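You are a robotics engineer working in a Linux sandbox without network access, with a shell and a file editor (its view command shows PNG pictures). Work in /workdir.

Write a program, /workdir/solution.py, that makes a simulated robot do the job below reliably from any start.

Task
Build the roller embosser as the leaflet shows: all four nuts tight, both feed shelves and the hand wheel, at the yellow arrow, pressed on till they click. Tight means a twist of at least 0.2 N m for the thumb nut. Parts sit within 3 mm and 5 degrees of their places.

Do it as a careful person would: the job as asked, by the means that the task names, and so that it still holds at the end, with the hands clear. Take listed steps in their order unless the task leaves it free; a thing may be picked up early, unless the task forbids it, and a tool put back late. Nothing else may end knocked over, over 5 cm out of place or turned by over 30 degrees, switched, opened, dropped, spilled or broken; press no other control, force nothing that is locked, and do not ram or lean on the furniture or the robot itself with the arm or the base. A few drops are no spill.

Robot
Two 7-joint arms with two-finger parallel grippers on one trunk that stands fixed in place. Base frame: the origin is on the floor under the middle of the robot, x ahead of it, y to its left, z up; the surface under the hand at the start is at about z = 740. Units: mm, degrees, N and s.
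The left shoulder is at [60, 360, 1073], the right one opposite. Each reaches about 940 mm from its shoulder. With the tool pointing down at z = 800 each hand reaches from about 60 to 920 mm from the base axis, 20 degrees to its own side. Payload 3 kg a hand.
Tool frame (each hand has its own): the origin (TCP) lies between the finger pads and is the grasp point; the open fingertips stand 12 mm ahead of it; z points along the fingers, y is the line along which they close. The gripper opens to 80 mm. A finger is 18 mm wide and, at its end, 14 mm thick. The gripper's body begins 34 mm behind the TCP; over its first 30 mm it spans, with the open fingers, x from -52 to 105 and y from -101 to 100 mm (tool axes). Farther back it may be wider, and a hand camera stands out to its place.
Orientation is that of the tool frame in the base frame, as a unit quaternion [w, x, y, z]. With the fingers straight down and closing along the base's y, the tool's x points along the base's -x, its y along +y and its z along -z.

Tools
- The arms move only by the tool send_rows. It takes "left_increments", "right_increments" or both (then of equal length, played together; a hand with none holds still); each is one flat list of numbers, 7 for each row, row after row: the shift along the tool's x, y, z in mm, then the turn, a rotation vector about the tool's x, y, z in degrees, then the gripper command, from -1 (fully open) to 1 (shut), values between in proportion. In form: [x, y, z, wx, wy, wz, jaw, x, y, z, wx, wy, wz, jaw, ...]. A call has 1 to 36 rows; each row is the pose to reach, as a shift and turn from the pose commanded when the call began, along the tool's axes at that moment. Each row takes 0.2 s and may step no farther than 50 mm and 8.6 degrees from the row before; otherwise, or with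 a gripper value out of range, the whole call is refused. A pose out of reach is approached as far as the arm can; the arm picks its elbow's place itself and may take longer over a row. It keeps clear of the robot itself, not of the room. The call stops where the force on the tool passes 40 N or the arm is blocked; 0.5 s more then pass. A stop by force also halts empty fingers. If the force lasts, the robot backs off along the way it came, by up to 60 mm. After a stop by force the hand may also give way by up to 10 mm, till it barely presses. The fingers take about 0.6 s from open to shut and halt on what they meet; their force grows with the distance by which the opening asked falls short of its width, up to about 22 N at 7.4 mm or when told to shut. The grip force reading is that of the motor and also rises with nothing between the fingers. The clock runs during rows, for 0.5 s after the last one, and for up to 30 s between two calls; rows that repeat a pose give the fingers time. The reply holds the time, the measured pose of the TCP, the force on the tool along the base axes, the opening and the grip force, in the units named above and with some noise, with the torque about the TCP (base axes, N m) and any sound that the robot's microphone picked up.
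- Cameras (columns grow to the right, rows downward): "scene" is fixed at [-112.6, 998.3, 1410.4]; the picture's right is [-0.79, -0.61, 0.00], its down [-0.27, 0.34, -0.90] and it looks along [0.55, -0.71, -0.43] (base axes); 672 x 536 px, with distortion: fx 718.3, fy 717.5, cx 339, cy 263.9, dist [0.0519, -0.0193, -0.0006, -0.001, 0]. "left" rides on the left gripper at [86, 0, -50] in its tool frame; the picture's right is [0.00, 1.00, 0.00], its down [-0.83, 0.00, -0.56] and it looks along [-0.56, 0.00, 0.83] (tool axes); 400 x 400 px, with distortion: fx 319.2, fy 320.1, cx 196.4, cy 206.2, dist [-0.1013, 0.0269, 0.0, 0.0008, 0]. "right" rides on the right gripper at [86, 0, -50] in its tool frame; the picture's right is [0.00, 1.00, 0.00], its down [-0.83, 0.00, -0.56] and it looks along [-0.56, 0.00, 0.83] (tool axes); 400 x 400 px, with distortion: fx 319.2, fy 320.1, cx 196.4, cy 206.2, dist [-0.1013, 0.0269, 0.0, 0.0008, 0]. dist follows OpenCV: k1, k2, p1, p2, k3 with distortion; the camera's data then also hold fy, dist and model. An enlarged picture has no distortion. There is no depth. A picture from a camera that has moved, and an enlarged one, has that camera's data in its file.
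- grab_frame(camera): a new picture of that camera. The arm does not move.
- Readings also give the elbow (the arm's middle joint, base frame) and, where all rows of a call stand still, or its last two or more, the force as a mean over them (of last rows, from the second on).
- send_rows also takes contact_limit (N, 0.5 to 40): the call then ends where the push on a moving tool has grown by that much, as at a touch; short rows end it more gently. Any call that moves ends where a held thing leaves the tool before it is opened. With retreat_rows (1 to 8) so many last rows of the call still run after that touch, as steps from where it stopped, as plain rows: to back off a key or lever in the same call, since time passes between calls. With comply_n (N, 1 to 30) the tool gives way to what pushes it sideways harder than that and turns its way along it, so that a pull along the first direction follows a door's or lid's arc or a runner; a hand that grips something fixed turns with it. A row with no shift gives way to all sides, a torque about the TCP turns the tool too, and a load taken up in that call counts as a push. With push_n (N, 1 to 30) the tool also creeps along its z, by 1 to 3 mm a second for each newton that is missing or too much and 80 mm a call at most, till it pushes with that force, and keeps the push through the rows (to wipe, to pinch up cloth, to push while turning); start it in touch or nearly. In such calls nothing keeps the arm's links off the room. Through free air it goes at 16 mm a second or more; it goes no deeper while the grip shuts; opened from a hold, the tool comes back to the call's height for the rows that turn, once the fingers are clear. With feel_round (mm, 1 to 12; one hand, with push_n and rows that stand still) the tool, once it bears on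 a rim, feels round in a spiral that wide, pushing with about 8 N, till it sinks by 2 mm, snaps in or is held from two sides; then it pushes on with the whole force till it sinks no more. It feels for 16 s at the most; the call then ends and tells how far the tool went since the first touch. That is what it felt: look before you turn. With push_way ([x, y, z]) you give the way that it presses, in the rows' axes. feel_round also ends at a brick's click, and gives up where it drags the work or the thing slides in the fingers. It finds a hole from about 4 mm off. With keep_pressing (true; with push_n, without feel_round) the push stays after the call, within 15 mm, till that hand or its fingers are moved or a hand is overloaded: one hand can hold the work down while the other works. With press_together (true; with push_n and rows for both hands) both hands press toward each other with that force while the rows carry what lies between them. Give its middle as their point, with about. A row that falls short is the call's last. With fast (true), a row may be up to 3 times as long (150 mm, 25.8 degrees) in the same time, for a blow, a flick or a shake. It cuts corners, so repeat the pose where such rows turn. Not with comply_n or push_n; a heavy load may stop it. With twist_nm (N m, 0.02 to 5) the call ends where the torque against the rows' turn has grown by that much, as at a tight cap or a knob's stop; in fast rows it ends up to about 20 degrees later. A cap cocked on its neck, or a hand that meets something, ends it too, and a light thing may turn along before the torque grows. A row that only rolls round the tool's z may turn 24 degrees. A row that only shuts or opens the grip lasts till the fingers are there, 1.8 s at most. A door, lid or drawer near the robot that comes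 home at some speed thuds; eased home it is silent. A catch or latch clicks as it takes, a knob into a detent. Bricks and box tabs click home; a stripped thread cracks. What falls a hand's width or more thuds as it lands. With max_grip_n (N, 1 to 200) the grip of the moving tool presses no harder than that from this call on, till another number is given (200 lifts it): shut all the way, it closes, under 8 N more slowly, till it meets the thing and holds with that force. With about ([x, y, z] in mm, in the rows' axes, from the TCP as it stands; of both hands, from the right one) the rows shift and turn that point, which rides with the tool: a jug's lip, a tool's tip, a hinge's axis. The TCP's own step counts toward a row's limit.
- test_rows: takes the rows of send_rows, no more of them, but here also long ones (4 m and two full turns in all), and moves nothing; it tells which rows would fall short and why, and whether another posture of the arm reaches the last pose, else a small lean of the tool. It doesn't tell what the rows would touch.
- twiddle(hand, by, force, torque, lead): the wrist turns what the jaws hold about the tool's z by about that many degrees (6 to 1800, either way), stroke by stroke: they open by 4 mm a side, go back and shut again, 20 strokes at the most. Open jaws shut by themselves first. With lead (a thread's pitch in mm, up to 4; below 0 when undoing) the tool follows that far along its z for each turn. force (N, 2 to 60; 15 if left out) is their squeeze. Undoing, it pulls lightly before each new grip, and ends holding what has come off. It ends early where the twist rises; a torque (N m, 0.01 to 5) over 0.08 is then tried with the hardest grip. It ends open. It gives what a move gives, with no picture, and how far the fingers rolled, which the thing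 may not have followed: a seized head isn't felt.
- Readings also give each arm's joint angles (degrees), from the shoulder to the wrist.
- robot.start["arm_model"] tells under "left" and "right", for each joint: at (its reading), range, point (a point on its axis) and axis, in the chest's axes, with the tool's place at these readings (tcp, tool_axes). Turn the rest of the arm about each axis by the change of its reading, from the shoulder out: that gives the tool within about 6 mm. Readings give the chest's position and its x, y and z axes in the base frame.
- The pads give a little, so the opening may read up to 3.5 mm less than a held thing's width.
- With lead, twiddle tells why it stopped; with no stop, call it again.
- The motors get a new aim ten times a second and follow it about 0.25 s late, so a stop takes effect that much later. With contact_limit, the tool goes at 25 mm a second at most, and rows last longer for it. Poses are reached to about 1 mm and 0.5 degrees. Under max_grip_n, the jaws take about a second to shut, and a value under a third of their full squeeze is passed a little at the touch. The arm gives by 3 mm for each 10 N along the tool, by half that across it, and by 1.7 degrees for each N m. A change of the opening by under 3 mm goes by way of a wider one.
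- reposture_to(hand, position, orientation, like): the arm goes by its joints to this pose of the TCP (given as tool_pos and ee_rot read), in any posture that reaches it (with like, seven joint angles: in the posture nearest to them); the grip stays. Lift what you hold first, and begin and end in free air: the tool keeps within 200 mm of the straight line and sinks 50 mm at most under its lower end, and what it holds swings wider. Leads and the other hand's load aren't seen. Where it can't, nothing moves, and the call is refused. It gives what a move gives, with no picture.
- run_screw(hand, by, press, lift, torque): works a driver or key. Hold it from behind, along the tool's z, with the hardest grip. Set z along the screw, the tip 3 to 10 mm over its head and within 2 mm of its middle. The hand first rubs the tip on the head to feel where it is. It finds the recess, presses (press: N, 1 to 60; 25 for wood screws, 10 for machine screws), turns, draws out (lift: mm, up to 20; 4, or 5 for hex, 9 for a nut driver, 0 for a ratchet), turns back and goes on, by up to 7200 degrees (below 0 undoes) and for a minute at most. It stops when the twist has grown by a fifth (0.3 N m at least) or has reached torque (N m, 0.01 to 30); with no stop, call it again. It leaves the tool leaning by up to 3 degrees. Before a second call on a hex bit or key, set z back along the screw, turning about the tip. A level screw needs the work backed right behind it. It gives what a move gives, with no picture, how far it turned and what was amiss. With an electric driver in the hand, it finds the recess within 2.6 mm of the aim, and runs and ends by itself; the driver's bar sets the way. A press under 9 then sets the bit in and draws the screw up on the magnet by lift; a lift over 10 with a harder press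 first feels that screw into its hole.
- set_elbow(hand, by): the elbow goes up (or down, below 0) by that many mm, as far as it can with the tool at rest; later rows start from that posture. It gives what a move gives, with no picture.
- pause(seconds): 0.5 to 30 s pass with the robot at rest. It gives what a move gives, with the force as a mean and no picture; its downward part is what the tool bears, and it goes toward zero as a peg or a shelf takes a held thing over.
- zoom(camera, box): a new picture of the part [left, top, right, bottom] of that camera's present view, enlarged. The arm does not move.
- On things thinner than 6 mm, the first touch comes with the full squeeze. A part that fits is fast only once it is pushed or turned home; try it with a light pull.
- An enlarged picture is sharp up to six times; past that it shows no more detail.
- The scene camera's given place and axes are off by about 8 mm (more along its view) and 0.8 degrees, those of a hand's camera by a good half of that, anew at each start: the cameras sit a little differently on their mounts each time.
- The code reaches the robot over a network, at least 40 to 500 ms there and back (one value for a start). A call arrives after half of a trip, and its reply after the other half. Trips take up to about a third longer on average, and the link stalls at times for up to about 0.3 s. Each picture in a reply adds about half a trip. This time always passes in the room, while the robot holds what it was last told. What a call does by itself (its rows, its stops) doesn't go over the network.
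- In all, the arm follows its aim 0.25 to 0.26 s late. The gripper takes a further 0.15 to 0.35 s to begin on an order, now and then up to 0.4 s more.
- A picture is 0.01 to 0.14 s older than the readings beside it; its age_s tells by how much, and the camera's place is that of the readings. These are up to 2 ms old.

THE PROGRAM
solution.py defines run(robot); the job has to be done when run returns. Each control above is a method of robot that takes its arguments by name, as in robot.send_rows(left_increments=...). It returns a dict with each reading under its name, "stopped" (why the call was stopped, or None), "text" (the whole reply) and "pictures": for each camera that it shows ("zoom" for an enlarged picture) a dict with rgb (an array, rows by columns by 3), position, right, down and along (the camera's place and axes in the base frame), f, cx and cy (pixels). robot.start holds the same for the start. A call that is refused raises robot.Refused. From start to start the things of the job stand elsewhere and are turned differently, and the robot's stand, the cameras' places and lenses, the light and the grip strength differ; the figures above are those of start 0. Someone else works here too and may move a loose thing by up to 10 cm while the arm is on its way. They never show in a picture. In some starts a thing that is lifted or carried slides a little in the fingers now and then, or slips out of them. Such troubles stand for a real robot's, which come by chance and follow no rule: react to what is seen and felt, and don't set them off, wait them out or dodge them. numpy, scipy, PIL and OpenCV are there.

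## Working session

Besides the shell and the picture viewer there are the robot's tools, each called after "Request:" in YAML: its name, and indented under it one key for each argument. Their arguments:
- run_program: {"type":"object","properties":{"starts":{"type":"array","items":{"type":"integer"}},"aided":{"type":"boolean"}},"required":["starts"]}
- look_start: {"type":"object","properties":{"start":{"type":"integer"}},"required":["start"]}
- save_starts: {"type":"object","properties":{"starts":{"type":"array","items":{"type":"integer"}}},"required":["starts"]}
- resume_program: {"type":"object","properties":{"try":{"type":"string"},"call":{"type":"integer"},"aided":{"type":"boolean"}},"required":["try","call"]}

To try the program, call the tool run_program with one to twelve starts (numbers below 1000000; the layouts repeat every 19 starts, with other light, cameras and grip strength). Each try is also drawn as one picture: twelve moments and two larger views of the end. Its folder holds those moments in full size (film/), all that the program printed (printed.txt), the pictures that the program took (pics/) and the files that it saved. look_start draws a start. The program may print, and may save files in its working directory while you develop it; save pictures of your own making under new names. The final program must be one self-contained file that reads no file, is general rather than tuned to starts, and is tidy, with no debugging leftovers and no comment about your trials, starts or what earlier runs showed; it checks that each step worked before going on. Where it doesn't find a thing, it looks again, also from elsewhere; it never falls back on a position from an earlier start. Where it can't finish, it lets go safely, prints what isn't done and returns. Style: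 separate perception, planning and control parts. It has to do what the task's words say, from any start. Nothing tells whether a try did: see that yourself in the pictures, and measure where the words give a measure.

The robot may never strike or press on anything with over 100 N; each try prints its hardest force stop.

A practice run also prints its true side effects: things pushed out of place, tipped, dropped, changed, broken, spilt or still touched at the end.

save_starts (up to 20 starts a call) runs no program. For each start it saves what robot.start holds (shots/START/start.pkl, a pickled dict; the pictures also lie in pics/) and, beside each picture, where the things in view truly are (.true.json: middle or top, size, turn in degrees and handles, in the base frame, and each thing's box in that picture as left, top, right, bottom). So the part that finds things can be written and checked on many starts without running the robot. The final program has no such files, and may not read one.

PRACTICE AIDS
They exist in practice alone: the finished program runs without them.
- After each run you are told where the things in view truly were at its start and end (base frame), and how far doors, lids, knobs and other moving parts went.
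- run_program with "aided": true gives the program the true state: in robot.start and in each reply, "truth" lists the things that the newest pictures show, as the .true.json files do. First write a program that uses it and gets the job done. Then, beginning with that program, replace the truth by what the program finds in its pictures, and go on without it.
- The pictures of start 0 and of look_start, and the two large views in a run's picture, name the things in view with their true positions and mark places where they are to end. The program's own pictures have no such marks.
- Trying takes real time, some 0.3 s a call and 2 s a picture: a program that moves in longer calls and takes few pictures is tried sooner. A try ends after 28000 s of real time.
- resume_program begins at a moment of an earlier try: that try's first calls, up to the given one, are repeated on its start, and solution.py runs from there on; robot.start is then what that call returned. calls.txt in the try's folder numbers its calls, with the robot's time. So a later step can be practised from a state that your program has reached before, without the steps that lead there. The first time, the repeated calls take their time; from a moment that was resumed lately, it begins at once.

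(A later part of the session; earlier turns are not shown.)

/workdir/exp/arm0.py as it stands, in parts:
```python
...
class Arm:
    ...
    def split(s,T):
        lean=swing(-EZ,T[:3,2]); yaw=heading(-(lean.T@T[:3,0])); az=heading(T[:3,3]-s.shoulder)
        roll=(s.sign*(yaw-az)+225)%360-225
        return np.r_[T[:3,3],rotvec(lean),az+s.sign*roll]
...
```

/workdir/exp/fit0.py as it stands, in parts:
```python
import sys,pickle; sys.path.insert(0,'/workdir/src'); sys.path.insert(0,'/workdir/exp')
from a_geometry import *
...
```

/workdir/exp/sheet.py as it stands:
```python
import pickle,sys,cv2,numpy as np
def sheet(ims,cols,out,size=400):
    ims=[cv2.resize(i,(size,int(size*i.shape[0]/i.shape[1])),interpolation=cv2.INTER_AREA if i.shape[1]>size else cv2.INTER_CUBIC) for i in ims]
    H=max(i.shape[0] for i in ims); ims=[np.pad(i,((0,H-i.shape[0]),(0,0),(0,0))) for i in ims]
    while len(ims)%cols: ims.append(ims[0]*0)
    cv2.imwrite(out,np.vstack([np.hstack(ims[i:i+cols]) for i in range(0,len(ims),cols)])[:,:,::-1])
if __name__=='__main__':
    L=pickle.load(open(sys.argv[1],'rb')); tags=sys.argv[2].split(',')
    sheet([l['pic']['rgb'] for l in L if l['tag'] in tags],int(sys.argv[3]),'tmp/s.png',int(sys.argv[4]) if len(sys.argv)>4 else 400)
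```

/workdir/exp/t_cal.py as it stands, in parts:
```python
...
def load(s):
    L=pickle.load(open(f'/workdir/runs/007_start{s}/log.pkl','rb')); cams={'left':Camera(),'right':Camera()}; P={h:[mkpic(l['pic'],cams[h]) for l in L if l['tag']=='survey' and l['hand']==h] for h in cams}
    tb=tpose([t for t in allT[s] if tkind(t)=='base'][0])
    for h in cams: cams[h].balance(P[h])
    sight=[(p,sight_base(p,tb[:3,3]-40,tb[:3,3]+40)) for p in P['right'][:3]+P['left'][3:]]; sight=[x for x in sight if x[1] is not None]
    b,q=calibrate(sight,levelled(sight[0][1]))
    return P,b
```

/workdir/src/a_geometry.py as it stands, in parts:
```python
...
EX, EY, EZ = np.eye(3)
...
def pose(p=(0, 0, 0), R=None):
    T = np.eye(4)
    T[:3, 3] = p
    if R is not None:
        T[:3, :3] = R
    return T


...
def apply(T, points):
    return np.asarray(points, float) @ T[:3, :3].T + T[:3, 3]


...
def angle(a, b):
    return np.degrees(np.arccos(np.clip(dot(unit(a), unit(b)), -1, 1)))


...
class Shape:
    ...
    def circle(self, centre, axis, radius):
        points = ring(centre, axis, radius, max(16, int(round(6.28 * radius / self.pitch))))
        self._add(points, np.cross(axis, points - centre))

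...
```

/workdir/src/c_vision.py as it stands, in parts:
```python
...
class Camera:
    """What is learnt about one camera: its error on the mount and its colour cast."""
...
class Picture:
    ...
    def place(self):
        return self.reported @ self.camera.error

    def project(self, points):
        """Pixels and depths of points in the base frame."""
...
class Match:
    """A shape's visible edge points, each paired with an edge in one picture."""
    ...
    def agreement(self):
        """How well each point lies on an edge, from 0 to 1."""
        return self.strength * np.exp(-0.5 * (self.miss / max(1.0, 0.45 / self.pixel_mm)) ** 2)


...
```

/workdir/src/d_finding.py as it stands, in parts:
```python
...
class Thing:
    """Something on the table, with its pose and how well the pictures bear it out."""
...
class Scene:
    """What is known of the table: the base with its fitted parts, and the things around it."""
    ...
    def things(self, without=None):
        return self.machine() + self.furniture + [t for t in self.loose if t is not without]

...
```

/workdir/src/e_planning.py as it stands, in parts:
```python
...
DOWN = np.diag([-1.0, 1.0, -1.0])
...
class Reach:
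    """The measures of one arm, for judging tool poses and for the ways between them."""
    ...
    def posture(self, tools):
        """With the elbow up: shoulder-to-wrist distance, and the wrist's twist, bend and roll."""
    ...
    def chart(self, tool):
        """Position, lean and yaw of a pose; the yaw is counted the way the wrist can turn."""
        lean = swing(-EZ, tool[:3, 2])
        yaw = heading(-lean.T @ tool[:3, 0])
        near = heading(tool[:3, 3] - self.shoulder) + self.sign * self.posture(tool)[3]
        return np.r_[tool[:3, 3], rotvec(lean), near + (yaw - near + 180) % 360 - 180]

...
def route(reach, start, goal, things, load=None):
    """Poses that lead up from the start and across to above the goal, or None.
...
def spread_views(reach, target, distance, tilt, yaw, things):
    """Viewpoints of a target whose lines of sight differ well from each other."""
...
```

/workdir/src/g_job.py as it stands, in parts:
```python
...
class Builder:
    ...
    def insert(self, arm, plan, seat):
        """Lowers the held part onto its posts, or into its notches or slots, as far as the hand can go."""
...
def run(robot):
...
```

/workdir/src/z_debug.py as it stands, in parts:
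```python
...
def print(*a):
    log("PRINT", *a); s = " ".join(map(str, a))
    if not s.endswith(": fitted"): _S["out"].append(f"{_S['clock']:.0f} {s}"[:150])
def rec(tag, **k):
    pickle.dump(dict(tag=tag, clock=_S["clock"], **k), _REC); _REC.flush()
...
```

```bash
cd /workdir; grep -v '^\[[0-9]*\]     ' runs/017_start13/log.txt | cut -c1-330; n=$(grep -n 'HELD wheel' runs/017_start13/log.txt | head -1 | cut -d: -f1); tail -n +$n runs/017_start13/log.txt | grep '^\[[0-9]*\]     ' | cut -c1-300
```

```text
[122] CAL 7 [549.8, -146.5, 739.9] y75.8 t0.0 0.73 TRUE[550.0, -147.0, 800.0] y76.0 t0 ['[-4.1, 2.6, 4.7][-0.2, 0.2, 0.0]', '[-7.1, 4.0, 4.3][-0.1, 0.2, 0.1]']
[122] FIND 8s {'leaflet': 1, 'board': 2} [1, 2, 3, 4, 5, 6, 7, 8, 9] board 0.62 [636, 110, 745] t0
[122] FIND 70s {'black': 2, 'grey': 1, 'white': 2, 'pink': 1, 'shelf': 2, 'red': 2, 'bridge': 1, 'nut': 4, 'wheel': 1} [1, 2, 3, 4, 5, 6, 7, 8, 9] bridge 0.79 [767, -423, 751] t0; shelf 0.66 [512, 89, 771] t1; pink 0.64 [585, -466, 766] t0; shelf 0.56 [755, -204, 772] t0; black 0.73 [805, 165, 763] t10; white 0.74 [533, 306, 755
[175] AGAIN black 0s [18, 19] 0.63 [674.1, 124.2, 766.3] y43.6 t0.7 d[-0.6, 0.1, 1.5][-1.1, -0.1, 0.5] TRUE[673.0, 124.0, 766.0] y-137.0 t0
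[175] PLAN 0s black arm1 w20/38 lean 1>0 to [569.5, -68.9, 775.7] y75.8 t0.0 grasp[0.0, 0.0, 10.0]
[186] CONF 20 [-0.2, -1.6, -1.0][-0.4, 0.3, 0.2] TRUE[673.0, 124.0, 766.0] y-137.0 t0
[202] HELD black 21 0.77 [0.2, -0.8, -0.8][0.1, 1.1, -0.4] [569.7, -70.9, 887.4] y76.1 t1.2 TRUE[567.0, -70.0, 889.0] y-104.0 t0
[202] BASE [21] True 0.87 [2.0, -1.6, 0.1][-0.0, -0.0, 0.1] [551.7, -148.1, 740.0] y75.9 t0.0 TRUE[550.0, -147.0, 800.0] y76.0 t0
[217] BASE [22] True 0.81 [-0.3, 0.0, 0.1][0.0, -0.0, -0.0] [551.4, -148.1, 740.0] y75.8 t0.0 TRUE[550.0, -147.0, 800.0] y76.0 t0
[217] SEAT black [22] 0.65 [0.1, -0.6, -0.8][-0.2, 0.5, -0.2] [571.5, -70.6, 775.0] y75.6 t0.5 TRUE[570.0, -69.0, 776.0] y-105.0 t0
[235]   test left left hand would fall short: row 6 (row 6: joint 7 at its end (1 is at the shoulder); short by 2.0 mm and 41.0 degrees; another posture of the arm reaches the last pose)
[235] AGAIN black 0s [23] 0.65 [803.5, 165.0, 762.4] y57.7 t9.1 d[-1.8, -0.1, -0.9][-1.5, -0.5, 0.2] TRUE[804.0, 165.0, 764.0] y57.0 t10
[235] PLAN 0s black arm1 w20/38 lean 6>5 to [531.8, -225.6, 775.8] y75.8 t0.0 grasp[0.0, 14.3, 10.0]
[245] CONF 24 [2.5, -1.8, 0.2][0.7, 0.4, -0.2] TRUE[804.0, 165.0, 764.0] y57.0 t10
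[259] HELD black 25 0.9 [-0.6, -0.5, -0.1][-0.1, 0.9, -0.2] [532.3, -225.5, 887.2] y76.3 t0.8 TRUE[530.0, -224.0, 887.0] y76.0 t0
[259] BASE [25] True 0.79 [-0.3, 0.3, 0.1][0.0, -0.0, -0.1] [551.1, -147.8, 740.1] y75.8 t0.0 TRUE[550.0, -147.0, 800.0] y76.0 t0
[271] BASE [26] True 0.79 [-0.3, 0.0, -0.0][0.0, -0.0, 0.0] [550.8, -147.8, 740.1] y75.8 t0.0 TRUE[550.0, -147.0, 800.0] y76.0 t0
[271] SEAT black [26] 0.72 [0.4, -0.7, -1.4][-0.3, 0.1, 0.2] [531.9, -225.1, 774.5] y76.0 t0.3 TRUE[530.0, -224.0, 776.0] y76.0 t0
[291] AGAIN grey 0s [27, 28] 0.71 [521.5, -476.9, 765.7] y99.2 t0.4 d[0.6, -0.8, -0.9][0.1, 0.0, 0.1] TRUE[521.0, -478.0, 767.0] y-171.0 t90
[291] PLAN 1s grey arm-1 w30/48 lean 0>0 to [550.8, -147.8, 788.4] y75.8 t0.0 grasp[-0.0, 0.0, 1.0]
[299] CONF 29 [-0.3, 0.1, 0.7][-0.3, -0.2, -0.2] TRUE[521.0, -478.0, 767.0] y-171.0 t90
[314] HELD grey 30 0.73 [-1.5, 0.0, 2.4][-0.0, 0.5, -0.2] [550.8, -146.2, 821.2] y76.0 t0.6 TRUE[551.0, -147.0, 821.0] y170.0 t89
[314] BASE [30] True 0.66 [-0.8, 1.0, 0.2][0.0, 0.0, -0.0] [549.9, -146.8, 740.3] y75.8 t0.0 TRUE[550.0, -147.0, 800.0] y76.0 t0
[321] HELD grey 31 0.72 [-0.5, -0.0, 0.2][-0.0, 0.2, -0.1] [549.3, -146.8, 824.0] y76.0 t0.2 TRUE[549.0, -148.0, 824.0] y165.0 t90
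[321] BASE [31] True 0.68 [-0.0, 0.2, 0.1][-0.0, 0.0, -0.0] [549.9, -146.5, 740.4] y75.8 t0.0 TRUE[550.0, -147.0, 800.0] y76.0 t0
[340] BASE [32] True 0.77 [0.0, -0.1, -0.0][-0.0, 0.0, -0.0] [549.9, -146.7, 740.4] y75.8 t0.0 TRUE[550.0, -147.0, 800.0] y76.0 t0
[340] SEAT grey [32] 0.74 [-1.1, -0.1, -0.6][-0.0, 0.1, -0.1] [549.7, -147.7, 788.1] y75.7 t0.1 TRUE[550.0, -148.0, 788.0] y165.0 t90
[363] FIND 2s {'white': 1} [33, 34] white 0.59 [533, 306, 757] t0
[363] AGAIN white 2s [33, 34] 0.59 [533.5, 306.2, 757.4] y24.4 t0.3 d[0.5, -0.2, 2.8][-0.1, -1.4, 0.0] TRUE[532.0, 307.0, 755.0] y-156.0 t0
[363] PLAN 1s white arm1 w20/38 lean 0>0 to [569.6, -69.1, 809.2] y75.8 t0.0 grasp[0.0, 0.0, 7.0]
[378] CONF 35 [-1.2, -0.7, -2.3][0.1, 0.6, 0.1] TRUE[532.0, 307.0, 755.0] y-156.0 t0
[392] HELD white 36 0.79 [0.2, -0.9, -0.2][-0.2, 0.1, -0.2] [568.3, -69.5, 884.0] y75.9 t0.1 TRUE[567.0, -68.0, 884.0] y-104.0 t0
[392] BASE [36] True 0.81 [1.4, -1.4, -0.0][0.0, -0.0, 0.1] [551.4, -148.0, 740.4] y75.9 t0.0 TRUE[550.0, -147.0, 800.0] y76.0 t0
[408] BASE [37] True 0.79 [-0.1, -0.1, -0.0][0.0, 0.0, -0.1] [551.3, -148.1, 740.3] y75.8 t0.0 TRUE[550.0, -147.0, 800.0] y76.0 t0
[408] SEAT white [37] 0.63 [0.5, 0.4, 0.3][0.4, 0.1, 0.1] [570.6, -69.9, 809.4] y75.9 t0.4 TRUE[570.0, -69.0, 809.0] y-104.0 t0
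[425]   test left left hand would fall short: row 5 (row 5: joint 7 at its end (1 is at the shoulder); short by 6.0 mm and 89.0 degrees; another posture of the arm reaches the last pose)
[425] AGAIN white 0s [38] 0.64 [769.7, 264.8, 754.7] y54.5 t0.6 d[0.9, -0.0, -0.3][-1.9, 1.1, -0.6] TRUE[767.0, 265.0, 755.0] y-126.0 t0
[425] PLAN 0s white arm1 w20/38 lean 1>0 to [531.7, -225.7, 809.1] y75.8 t0.0 grasp[0.0, 14.0, 7.0]
[437] CONF 39 [-1.4, -1.7, 0.6][-0.7, 0.4, -0.1] TRUE[767.0, 265.0, 755.0] y-126.0 t0
[452] HELD white 40 0.86 [1.2, -0.7, 0.8][-0.2, -0.2, -0.3] [530.1, -226.6, 883.1] y76.1 t0.7 TRUE[528.0, -225.0, 883.0] y-104.0 t1
[452] BASE [40] True 0.79 [-0.6, 0.2, 0.0][-0.0, -0.0, -0.0] [550.7, -147.9, 740.3] y75.8 t0.0 TRUE[550.0, -147.0, 800.0] y76.0 t0
[465] BASE [41] True 0.77 [-0.3, 0.0, -0.1][0.0, 0.0, 0.1] [550.5, -147.9, 740.3] y75.8 t0.0 TRUE[550.0, -147.0, 800.0] y76.0 t0
[465] SEAT white [41] 0.67 [-0.5, 0.4, 0.1][0.1, 0.7, 0.1] [530.3, -225.8, 809.2] y75.9 t0.7 TRUE[529.0, -224.0, 809.0] y-104.0 t0
[484] AGAIN pink 0s [42, 43] 0.71 [585.4, -466.9, 765.8] y-81.1 t0.1 d[-0.7, -0.4, 0.3][-0.3, -0.1, -0.3] TRUE[587.0, -479.0, 767.0] y-171.0 t90
[484] PLAN 0s pink arm-1 w30/48 lean 0>0 to [550.5, -147.9, 819.1] y75.8 t0.0 grasp[40.0, 0.0, 1.0]
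[498] CONF 44 [-1.9, 3.0, 2.1][0.2, -0.0, 0.1] TRUE[587.0, -479.0, 767.0] y-171.0 t90
[514] HELD pink 45 0.97 [-0.2, 0.0, 0.6][-0.0, 0.2, 0.1] [551.0, -148.0, 855.0] y76.0 t0.4 TRUE[554.0, -134.0, 854.0] y-16.0 t90
[514] BASE [45] True 0.86 [-0.3, 1.1, 0.2][0.0, 0.0, -0.1] [550.2, -146.8, 740.5] y75.8 t0.0 TRUE[550.0, -147.0, 800.0] y76.0 t0
[534] HELD pink 46 0.96 [-0.4, -0.1, 3.1][0.0, -3.2, -0.2] [550.7, -146.0, 852.4] y76.2 t3.1 TRUE[554.0, -132.0, 853.0] y5.0 t87
[534] BASE [46] True 0.88 [-0.1, 0.4, -0.0][-0.0, 0.0, -0.0] [550.1, -146.4, 740.4] y75.7 t0.0 TRUE[550.0, -147.0, 800.0] y76.0 t0
[541] HELD pink 47 0.96 [-0.0, 0.1, -0.2][-0.0, 0.1, 0.0] [550.9, -146.0, 854.6] y75.7 t0.4 TRUE[554.0, -132.0, 854.0] y-12.0 t90
[541] BASE [47] True 0.86 [-0.0, -0.3, 0.1][0.0, 0.0, -0.0] [550.1, -146.8, 740.5] y75.7 t0.0 TRUE[550.0, -147.0, 800.0] y76.0 t0
[567] BASE [48] True 0.81 [0.0, 0.2, -0.1][-0.0, 0.0, -0.0] [550.1, -146.6, 740.5] y75.7 t0.0 TRUE[550.0, -147.0, 800.0] y76.0 t0
[567] SEAT pink [48] 0.71 [-2.2, -1.1, 0.2][-0.0, 0.4, 0.0] [550.6, -148.9, 819.4] y75.8 t0.4 TRUE[554.0, -137.0, 819.0] y-14.0 t90
[583] AGAIN wheel 0s [49, 50] 0.72 [659.2, -455.3, 774.9] y-79.8 t1.0 d[-0.3, -0.2, 0.7][1.1, 0.2, 0.7] 
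[583] PLAN 1s wheel arm-1 w54/72 lean 21>20 to [576.4, -42.9, 819.3] y75.7 t0.0 grasp[0.0, 0.0, 0.0]
[595] CONF 51 [-0.3, -0.6, -0.4][-2.0, -0.3, -0.8] 
[611] HELD wheel 52 0.87 [-2.1, 0.2, -1.6][0.0, 1.2, -0.1] [583.9, -17.1, 860.3] y75.8 t1.3 
[611] BASE [52] True 0.79 [0.4, 0.2, 0.1][-0.0, 0.0, 0.1] [550.5, -146.3, 740.5] y75.8 t0.0 TRUE[550.0, -147.0, 800.0] y76.0 t0
[630] BASE [53] True 0.83 [-0.1, -0.1, 0.0][-0.0, 0.0, -0.0] [550.4, -146.5, 740.5] y75.8 t0.0 TRUE[550.0, -147.0, 800.0] y76.0 t0
[630] SEAT wheel [53] 0.6 [-0.2, -1.2, -2.1][0.0, 0.5, 0.3] [577.8, -43.2, 817.2] y76.0 t0.5 
[639] PRINT The embosser is built.
[613]     send r 3  [582.6, -21.8, 858.0] F [-0.7, 0.0, -1.2] w 52.9 j [21, 37, 16, 96, -24, 64, -25]  
[614]     send r 1  [582.6, -21.7, 858.0] F [-1.0, 0.7, -0.4] w 52.9 j   
[616]     send r 7  [583.3, -21.3, 818.6] F [-0.1, -0.1, -0.6] w 52.9 j [22, 41, 15, 96, -25, 61, -24]  
[617]     send r 1  [583.3, -21.3, 818.7] F [0.9, 0.2, -0.4] w 52.9 j   
[618]     send r 3  [583.3, -21.3, 818.7] F [0.1, -0.7, -0.8] w 52.9 j [22, 41, 15, 96, -25, 61, -24]  
[619]     send r 1  [583.3, -21.3, 818.7] F [-0.1, 0.1, -0.7] w 52.9 j   
[621]     send r 3  [583.3, -21.3, 818.7] F [1.0, -0.1, -1.1] w 52.9 j [22, 41, 15, 96, -25, 61, -24]  
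[622]     send r 1  [583.3, -21.3, 818.7] F [0.3, 0.4, 0.2] w 52.9 j   
[626]     send r 20 {'contact_limit': 5.0} [577.3, -45.8, 818.2] F [-0.9, 1.7, -1.3] w 52.9 j [19, 38, 16, 101, -26, 58, -24] STOP stopped in row 19 (right hand): the force on the tool changed by as much as was asked;  on the row's li heard: snap
[627]     send r 1  [577.7, -46.8, 817.2] F [0.0, -0.2, 0.5] w 64.1 j   
[629]     send r 4  [577.8, -47.6, 893.3] F [0.9, 0.4, 0.2] w 64.1 j [18, 31, 18, 101, -23, 65, -27]  
[630]     send r 1  [577.8, -47.6, 893.1] F [0.9, -0.1, 0.1] w 64.1 j   
[631]     send r 1  [577.8, -47.6, 893.1] F [0.2, 0.7, 0.2] w 64.1 j   
[636]     send r 16  [404.8, -597.1, 1082.4] F [0.2, -0.7, 0.0] w 64.1 j [-17, -23, -15, 140, -7, 62, -29]  
[638]     repo r 0  [400.0, -600.3, 1080.3] F [0.7, -0.1, 0.0] w 64.1 j [-26, -23, -7, 141, -3, 61, -32]  
[639]     send r 1  [400.0, -600.2, 1080.2] F [0.4, -0.6, -0.3] w 64.1 j   
```

```bash
cd /workdir; grep -v '^\[[0-9]*\]     ' runs/017_start1/log.txt | cut -c1-250 | tail -22;  n=$(grep -n 'HELD wheel' runs/017_start6/log.txt | head -1 | cut -d: -f1); tail -n +$n runs/017_start6/log.txt | cut -c1-260 | head -24
```

```text
[118] FIND 9s {'leaflet': 1, 'board': 2} [1, 2, 3, 4, 5, 6, 7, 8, 9] board 0.68 [535, 262, 744] t0; board 0.61 [533, -261, 743] t0; leaflet 0.58 [771, -18, 740] t0
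[118] FIND 67s {'black': 2, 'grey': 1, 'white': 2, 'pink': 1, 'shelf': 2, 'red': 2, 'bridge': 1, 'nut': 4, 'wheel': 1} [1, 2, 3, 4, 5, 6, 7, 8, 9] bridge 0.73 [703, -336, 748] t7; shelf 0.74 [394, -50, 772] t0; grey 0.71 [409, -262, 766] t0; pink 0.6
[160] AGAIN black 0s [18] 0.67 [683.9, 376.3, 763.9] y7.5 t0.5 d[0.9, 0.4, -1.9][1.7, 0.9, 0.3] TRUE[683.0, 375.0, 766.0] y-173.0 t0
[160] PLAN 0s black arm1 w20/38 lean 1>0 to [533.7, 91.4, 775.6] y-88.7 t0.0 grasp[0.0, 0.0, 10.0]
[171] CONF 19 [-0.9, -0.3, 1.2][-0.0, 0.2, -0.1] TRUE[683.0, 375.0, 766.0] y-173.0 t0
[185] HELD black 20 0.69 [-2.8, 0.4, 0.0][-0.0, 0.9, 0.0] [536.3, 92.7, 886.0] y-88.9 t0.9 TRUE[535.0, 92.0, 888.0] y-89.0 t1
[185] BASE [20] True 0.82 [0.2, 0.0, 0.0][0.0, -0.0, 0.0] [535.8, 11.4, 739.8] y-88.6 t0.0 TRUE[536.0, 10.0, 800.0] y-89.0 t0
[198] BASE [21] True 0.77 [-0.2, -0.1, 0.0][0.0, -0.0, -0.1] [535.6, 11.4, 739.9] y-88.7 t0.0 TRUE[536.0, 10.0, 800.0] y-89.0 t0
[198] SEAT black [21] 0.66 [0.2, 0.9, -1.6][0.3, 0.0, -0.4] [534.8, 91.2, 774.2] y-89.1 t0.3 TRUE[534.0, 90.0, 776.0] y-89.0 t0
[207] AGAIN black 0s [] None TRUE[681.0, -51.0, 758.0] y177.0 t0
[220]   test right right hand would fall short: row 6 (row 6: joint 7 at its end (1 is at the shoulder); short by 3.0 mm and 31.0 degrees; another posture of the arm reaches the last pose)
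[226] FIND 9s {'black': 1} [22, 23, 24] black 0.75 [680, -51, 758] t0
[226] PRINT black foot block: it is not where it was seen
[242] AGAIN black 0s [] None TRUE[681.0, -51.0, 758.0] y177.0 t0
[254]   test right right hand would fall short: row 6 (row 6: joint 7 at its end (1 is at the shoulder); short by 3.0 mm and 31.0 degrees; another posture of the arm reaches the last pose)
[260] FIND 8s {'black': 1} [25, 26, 27] black 0.75 [680, -51, 758] t1
[260] PRINT black foot block: it is not where it was seen
[274] AGAIN black 0s [] None TRUE[681.0, -51.0, 758.0] y177.0 t0
[286]   test right right hand would fall short: row 6 (row 6: joint 7 at its end (1 is at the shoulder); short by 3.0 mm and 31.0 degrees; another posture of the arm reaches the last pose)
[292] FIND 10s {'black': 1} [28, 29, 30] black 0.75 [680, -51, 758] t0
[292] PRINT black foot block: it is not where it was seen
[308] PRINT Not finished: black foot block: it did not work in 3 attempts. Still to fit: 1 x black foot block, 1 x grey roller, 2 x white bearing block, 1 x pink roller, 2 x feed shelf, 2 x red pressure block, 1 x bridge plate, 4 x thumb nut, 1 x han
[707] HELD wheel 58 0.85 [0.9, -0.6, 0.3][-0.1, 0.3, 0.2] [628.0, -25.0, 859.0] y14.5 t0.2 
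[707] BASE [58] True 0.76 [0.7, -0.4, 0.0][-0.0, 0.0, 0.0] [502.5, -58.7, 740.3] y14.8 t0.0 TRUE[503.0, -58.0, 800.0] y15.0 t0
[709]     send r 3  [630.2, -24.5, 858.9] F [-0.2, -0.6, -2.2] w 53.3 j [17, 47, 15, 78, -6, 74, 18]  
[710]     send r 1  [630.2, -24.6, 859.0] F [0.1, -0.7, -0.3] w 53.3 j   
[712]     send r 6  [629.8, -24.8, 821.8] F [0.3, 0.3, -0.4] w 53.3 j [18, 50, 15, 79, -7, 71, 18]  
[712]     send r 1  [629.8, -24.8, 821.8] F [-0.8, -0.6, -0.2] w 53.3 j   
[715]     send r 21 {'contact_limit': 5.0} [620.8, -27.5, 821.7] F [0.7, 0.9, -1.7] w 53.3 j [17, 48, 15, 82, -6, 69, 18] STOP stopped in row 10 (right hand): the force on the tool changed by as much as was asked;  on the row's li 
[722]     send r 36 {'push_n': 8, 'feel_round': 4} [606.6, -30.8, 819.0] F [1.4, -0.1, -1.9] w 53.3 j [17, 45, 15, 87, -6, 66, 18] STOP stopped in row 33 (right hand): it sank and bears again, or is held from two sides; the commanded pose is now the measured o
[723]     send r 1  [606.6, -30.8, 819.1] F [-1.0, -0.5, 1.3] w 64.0 j   
[725]     send r 4  [609.0, -30.9, 895.3] F [-0.6, 0.3, -0.1] w 64.0 j [16, 39, 16, 86, -5, 74, 18]  
[726]     send r 1  [609.0, -30.9, 895.1] F [0.1, -0.7, -0.6] w 64.0 j   
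[726] BASE [59] True 0.79 [-0.1, -0.2, 0.0][-0.0, 0.0, -0.0] [502.4, -59.0, 740.3] y14.8 t0.0 TRUE[503.0, -58.0, 800.0] y15.0 t0
[726] SEAT wheel [59] 0.68 [0.3, -0.4, -2.3][0.0, 0.2, -0.2] [606.2, -31.9, 816.8] y14.6 t0.2 
[727]     send r 1  [609.0, -30.9, 895.1] F [-0.8, 0.5, -1.0] w 64.0 j   
[731]     send r 16  [391.4, -598.1, 1079.0] F [0.5, 0.2, -0.2] w 64.0 j [-17, -25, -17, 142, -7, 62, -29]  
[732]     repo r 0  [400.2, -599.8, 1079.9] F [-0.5, 0.2, -0.1] w 64.0 j [-27, -23, -7, 141, -3, 61, -32]  
[733]     send r 1  [400.2, -599.7, 1080.0] F [0.0, -0.5, -0.2] w 64.0 j   
[733] PRINT The embosser is built.
```

```bash
cd /workdir
awk -F'[][]' '$2>=514 && $2<=562' runs/017_start13/log.txt | grep -v 'send . 1  ' | cut -c1-200; grep -E "PLAN|SEAT|PRINT|CONF|FIND.*leaflet" runs/017_start6/log.txt | cut -c1-190
cat > exp/rec.py <<'E'
import sys,pickle,glob,re,functools; sys.path.insert(0,'/workdir/src'); sys.path.insert(0,'/workdir/exp')
from g_job import *
from sheet import sheet
from PIL import Image
class Run:
    def __init__(s,name):
        s.dir=glob.glob(f'/workdir/runs/{name}')[0]; s.R=[]
        with open(s.dir+'/rec.pkl','rb') as f:
            while True:
                try: s.R.append(pickle.load(f))
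                except Exception: break
        s.files=sorted((f for f in glob.glob(s.dir+'/pics/*.png') if not f.split('/')[-1].startswith('000_')),key=lambda f:int(f.split('/')[-1].split('_')[0]))
        s.meta={r['n']:r for r in s.R if r['tag']=='pic'}; s.cams={}
        for r in s.tag('cal')[-1:]:
            for k,(e,c) in r['cams'].items(): s.cams[k]=Camera(); s.cams[k].error,s.cams[k].cast=e,c
    def tag(s,*t): return [r for r in s.R if r['tag'] in t]
    @functools.cache
    def pic(s,n):
        m=s.meta[n]; p=Picture(dict(m['meta'],rgb=np.array(Image.open(s.files[n-1]).convert('RGB'))),s.cams.get(m['cam'],Camera()),m['opening']); p.n=n; p.truth=m['truth']; return p
    def pics(s,r): return [s.pic(n) for n in r['pics']]
def T(l): return [Thing(*x) for x in l]
def crop(p,th,size=130,out=330,blinds=(),text='',dots=True):
    u,d=p.project(th.middle[None]); u=u[0]; r=size/2*p.focal[0]/d[0]; z=out/2/r
    M=np.array([[z,0,out/2-z*u[0]],[0,z,out/2-z*u[1]]]); im=cv2.warpAffine(p.rgb,M,(out,out),flags=cv2.INTER_CUBIC); im=np.clip(im*(170/max(60,np.percentile(im,90))),0,255).astype(np.uint8)
    m=Match(p,th.shape,th.place,.6,blinds)
    if m.count and dots:
        for q,w in zip(p.project(apply(th.place,m.local))[0],m.agreement()): cv2.circle(im,tuple(int(round(x*8)) for x in M@np.r_[q,1]),7,(0,255,0) if w>.4 else (255,0,0),-1,cv2.LINE_AA,3)
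    cv2.putText(im,f'{text}#{p.n} {th.kind} {th.score:.2f} {angle(th.place[:3,2],EZ):.0f}',(3,14),0,.5,(255,255,0),1); return im
def scene_of(run):
    sc=Scene(); sc.base=run.tag('cal')[-1]['base']; f=run.tag('find'); sc.furniture=T(f[0]['found']); sc.loose=T(f[1]['found']); sc.cradles=[t for t in sc.loose if t.kind in('grey','pink','wheel')]; return sc
E
cd exp; cat > q.py <<'E'
from rec import *
r=Run('017_start1'); sc=scene_of(r); tg=np.array([681,-51,758.])
for sg in (1,-1):
    re_=Reach(sg)
    for t in spread_views(re_,tg,230,0,None,sc.things()):
        st=pose((400,600*sg,1080),DOWN); print(sg,t[:3,3].round(),re_.chart(t)[3:].round(),np.round(re_.posture(t)),route(re_,st,t,sc.things()) is not None)
r=Run('017_start13'); sheet([r.pic(n).rgb for n in (2,3,4,7,8,6)],3,'/workdir/tmp/s.png',400)
print([ (t['name'],t['centre'],t['yaw']) for n in (3,4,7) for t in r.pic(n).truth if 'leaf' in t['name'] or 'board' in t['name']])
E
python q.py
```

```text
[514] HELD pink 45 0.97 [-0.2, 0.0, 0.6][-0.0, 0.2, 0.1] [551.0, -148.0, 855.0] y76.0 t0.4 TRUE[554.0, -134.0, 854.0] y-16.0 t90
[514] BASE [45] True 0.86 [-0.3, 1.1, 0.2][0.0, 0.0, -0.1] [550.2, -146.8, 740.5] y75.8 t0.0 TRUE[550.0, -147.0, 800.0] y76.0 t0
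[516]     send r 3  [559.2, -108.8, 857.1] F [0.0, -0.3, -1.8] w 29.3 j [7, 22, 18, 125, -12, 33, -40]  
[518]     send r 3  [559.2, -108.8, 857.1] F [0.0, -0.3, -1.7] w 29.3 j [7, 22, 18, 125, -12, 33, -40]  
[520]     send r 3  [559.2, -108.8, 857.1] F [0.5, 0.5, -1.8] w 29.3 j [7, 22, 18, 125, -12, 33, -40]  
[524]     send r 13 {'contact_limit': 10.0, 'comply_n': 2} [560.3, -108.7, 839.1] F [0.3, 0.5, -2.0] w 29.3 j [8, 24, 17, 125, -13, 31, -40] STOP stopped in row 9 (right hand): the force on the tool c
[525]     send r 7 {'contact_limit': 10.3, 'comply_n': 2} [560.5, -108.1, 837.6] F [0.8, -0.7, -2.0] w 29.3 j [7, 24, 18, 125, -13, 30, -40] STOP stopped in row 4 (right hand): the force on the tool c
[526]     send r 6 {'contact_limit': 10.3, 'comply_n': 2} [560.5, -108.0, 837.6] F [-0.9, -0.4, -2.9] w 29.3 j [7, 24, 18, 125, -13, 30, -40] STOP stopped in row 3 (right hand): the force on the tool 
[528]     send r 6 {'contact_limit': 11.2, 'comply_n': 2} [560.6, -108.0, 837.6] F [-1.3, -0.1, -1.7] w 29.3 j [7, 24, 18, 125, -13, 30, -40] STOP stopped in row 3 (right hand): the force on the tool 
[529]     send r 4  [560.4, -108.5, 856.3] F [-0.8, 0.3, -2.2] w 29.3 j [7, 22, 19, 125, -12, 32, -41]  
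[531]     send r 5  [557.7, -109.8, 854.5] F [-0.4, 0.9, -2.6] w 29.3 j [7, 22, 18, 125, -12, 33, -39]  
[533]     send r 3  [560.2, -107.5, 856.4] F [0.3, 0.4, -2.0] w 29.3 j [7, 22, 18, 125, -12, 34, -40]  
[534] HELD pink 46 0.96 [-0.4, -0.1, 3.1][0.0, -3.2, -0.2] [550.7, -146.0, 852.4] y76.2 t3.1 TRUE[554.0, -132.0, 853.0] y5.0 t87
[534] BASE [46] True 0.88 [-0.1, 0.4, -0.0][-0.0, 0.0, -0.0] [550.1, -146.4, 740.4] y75.7 t0.0 TRUE[550.0, -147.0, 800.0] y76.0 t0
[536]     send r 3  [560.8, -107.1, 857.1] F [0.4, -0.9, -2.6] w 29.3 j [9, 22, 17, 123, -14, 37, -38]  
[538]     send r 3  [560.6, -107.1, 858.4] F [0.0, -0.2, -1.3] w 29.3 j [9, 22, 17, 123, -14, 38, -37]  
[540]     send r 3  [560.8, -107.5, 856.7] F [0.0, -0.9, -1.9] w 29.3 j [9, 22, 17, 123, -15, 37, -37]  
[541] HELD pink 47 0.96 [-0.0, 0.1, -0.2][-0.0, 0.1, 0.0] [550.9, -146.0, 854.6] y75.7 t0.4 TRUE[554.0, -132.0, 854.0] y-12.0 t90
[541] BASE [47] True 0.86 [-0.0, -0.3, 0.1][0.0, 0.0, -0.0] [550.1, -146.8, 740.5] y75.7 t0.0 TRUE[550.0, -147.0, 800.0] y76.0 t0
[542]     send r 3  [560.4, -108.6, 856.9] F [-1.0, -0.2, -2.3] w 29.3 j [9, 22, 17, 123, -14, 37, -37]  
[546]     send r 13 {'contact_limit': 10.0, 'comply_n': 2} [560.6, -107.8, 839.1] F [0.2, 0.7, -1.4] w 29.3 j [9, 24, 17, 123, -16, 34, -37] STOP stopped in row 9 (right hand): the force on the tool c
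[547]     send r 7 {'contact_limit': 9.3, 'comply_n': 2} [561.0, -107.3, 838.2] F [-0.2, 0.6, -2.0] w 29.3 j [9, 25, 17, 123, -15, 33, -37] STOP stopped in row 3 (right hand): the force on the tool ch
[548]     send r 7 {'contact_limit': 9.9, 'comply_n': 2} [561.2, -107.1, 837.6] F [-0.5, -0.1, -1.7] w 29.3 j [9, 25, 17, 124, -15, 33, -37] STOP stopped in row 3 (right hand): the force on the tool c
[550]     send r 6 {'contact_limit': 9.6, 'comply_n': 2} [561.2, -107.0, 837.6] F [-0.1, 0.0, -1.1] w 29.3 j [9, 25, 17, 124, -15, 33, -37] STOP stopped in row 3 (right hand): the force on the tool ch
[558]     send r 36 {'push_n': 8, 'feel_round': 4} [560.0, -112.3, 821.1] F [-0.5, -0.2, -1.3] w 29.3 j [11, 27, 14, 122, -18, 34, -34] STOP stopped in row 36 (right hand): it sank and bears again, or
[559]     send r 1 {'contact_limit': 9.2, 'comply_n': 2} [560.1, -112.0, 821.1] F [-0.4, -0.1, -0.9] w 29.3 j   
[560]     send r 1 {'contact_limit': 8.8, 'comply_n': 2} [560.1, -112.0, 821.1] F [-0.6, -0.5, 3.1] w 29.3 j   
[123] FIND 9s {'leaflet': 1, 'board': 2} [1, 2, 3, 4, 5, 6, 7, 8, 9] board 0.65 [584, -311, 743] t0; board 0.58 [584, 209, 743] t0; leaflet 0.58 [782, -48, 740] t0
[174] PLAN 1s black arm1 w20/38 lean 0>0 to [579.5, -37.7, 775.3] y14.7 t0.0 grasp[0.0, 14.0, 10.0]
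[186] CONF 20 [0.0, -0.7, -0.1][-0.0, 0.2, -0.2] TRUE[825.0, 251.0, 758.0] y-167.0 t0
[221] SEAT black [23] 0.69 [-0.4, -1.0, -1.8][0.1, 0.1, 0.1] [579.6, -38.1, 773.8] y14.8 t0.1 TRUE[580.0, -38.0, 776.0] y-165.0 t0
[238] PLAN 0s black arm1 w20/38 lean 0>0 to [425.0, -77.7, 775.6] y14.7 t0.0 grasp[0.0, 0.0, 10.0]
[251] CONF 25 None TRUE[761.0, 383.0, 758.0] y-127.0 t0
[251] PRINT black foot block: it has been moved
[268] PLAN 49s None
[268] PLAN 17s None
[310] PLAN 5s white arm1 w20/38 lean 0>0 to [585.0, 210.0, 763.0] y30.0 t0.0 grasp[0.0, 0.0, 7.0]
[310] PRINT black foot block: moving a white bearing block out of its way
[325] CONF 29 [0.1, -0.2, -0.2][0.9, -0.1, -0.0] TRUE[605.0, 314.0, 763.0] y-108.0 t0
[356] PLAN 1s black arm1 w20/38 lean 1>0 to [425.0, -77.7, 775.6] y14.7 t0.0 grasp[0.0, 0.0, 10.0]
[368] CONF 31 [-0.6, -0.7, 0.8][0.1, 0.0, 0.2] TRUE[761.0, 383.0, 758.0] y-127.0 t0
[400] SEAT black [33] 0.73 [0.2, -0.7, -1.1][0.4, 0.0, -0.3] [425.4, -78.5, 774.3] y14.4 t0.4 TRUE[426.0, -78.0, 776.0] y-166.0 t0
[421] PLAN 0s grey arm-1 w30/48 lean 0>0 to [502.4, -57.6, 787.9] y14.7 t0.0 grasp[-0.0, 0.0, 1.0]
[431] CONF 36 [0.1, 0.0, 0.0][-0.0, -0.2, -0.0] TRUE[461.0, -310.0, 767.0] y-180.0 t90
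[459] SEAT grey [38] 0.7 [-0.7, -0.0, 0.1][0.0, 0.3, 0.2] [501.6, -59.1, 788.3] y15.1 t0.3 TRUE[503.0, -58.0, 788.0] y105.0 t90
[481] PLAN 0s white arm1 w20/38 lean 0>0 to [579.6, -38.3, 808.7] y14.9 t0.0 grasp[0.0, 0.0, 7.0]
[490] CONF 41 [-0.0, -0.0, -0.4][0.6, -0.3, -0.1] TRUE[585.0, 208.0, 763.0] y-150.0 t0
[515] SEAT white [43] 0.68 [-0.1, 0.6, 0.7][0.6, -0.1, -0.1] [579.4, -36.9, 809.3] y14.5 t0.6 TRUE[580.0, -37.0, 809.0] y-165.0 t0
[531] PLAN 1s white arm1 w20/38 lean 1>0 to [424.8, -78.0, 808.6] y14.7 t0.0 grasp[0.0, 0.0, 7.0]
[543] CONF 45 [1.3, 0.5, 1.2][-0.8, 0.4, -0.3] TRUE[690.0, 250.0, 763.0] y-90.0 t0
[571] SEAT white [47] 0.73 [0.6, -0.2, 0.7][0.7, -0.1, -0.1] [425.6, -78.1, 809.2] y14.6 t0.7 TRUE[426.0, -78.0, 809.0] y-165.0 t0
[589] PLAN 1s pink arm-1 w30/48 lean 0>0 to [502.3, -57.7, 818.5] y14.7 t0.0 grasp[-40.0, 0.0, 1.0]
[599] CONF 50 [-0.1, -0.1, 0.5][0.1, 0.1, -0.0] TRUE[525.0, -321.0, 767.0] y-180.0 t90
[660] SEAT pink [54] 0.69 [2.4, 0.3, 0.9][0.0, -0.8, -0.5] [503.9, -57.4, 819.9] y14.4 t0.8 TRUE[515.0, -54.0, 819.0] y-76.0 t90
[680] PLAN 0s wheel arm-1 w54/72 lean 21>20 to [605.2, -30.9, 819.0] y14.8 t0.0 grasp[0.0, 0.0, 0.0]
[693] CONF 57 [-0.1, -0.7, 0.6][-0.8, 0.0, -0.2] 
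[726] SEAT wheel [59] 0.68 [0.3, -0.4, -2.3][0.0, 0.2, -0.2] [606.2, -31.9, 816.8] y14.6 t0.2 
[733] PRINT The embosser is built.
1 [694. -49. 904.] [   1.  -12.    0. -173.] [ 636.   10.   46. -132.] True
1 [668. -48. 904.] [  3.  12.   0. -13.] [688.   4.  78.  18.] True
-1 [668. -48. 904.] [  3.  12.   0. -14.] [632.   8.  66.  35.] True
-1 [694. -50. 904.] [  1. -12.   0. 186.] [ 580.    7.   36. -155.] True
[]
```

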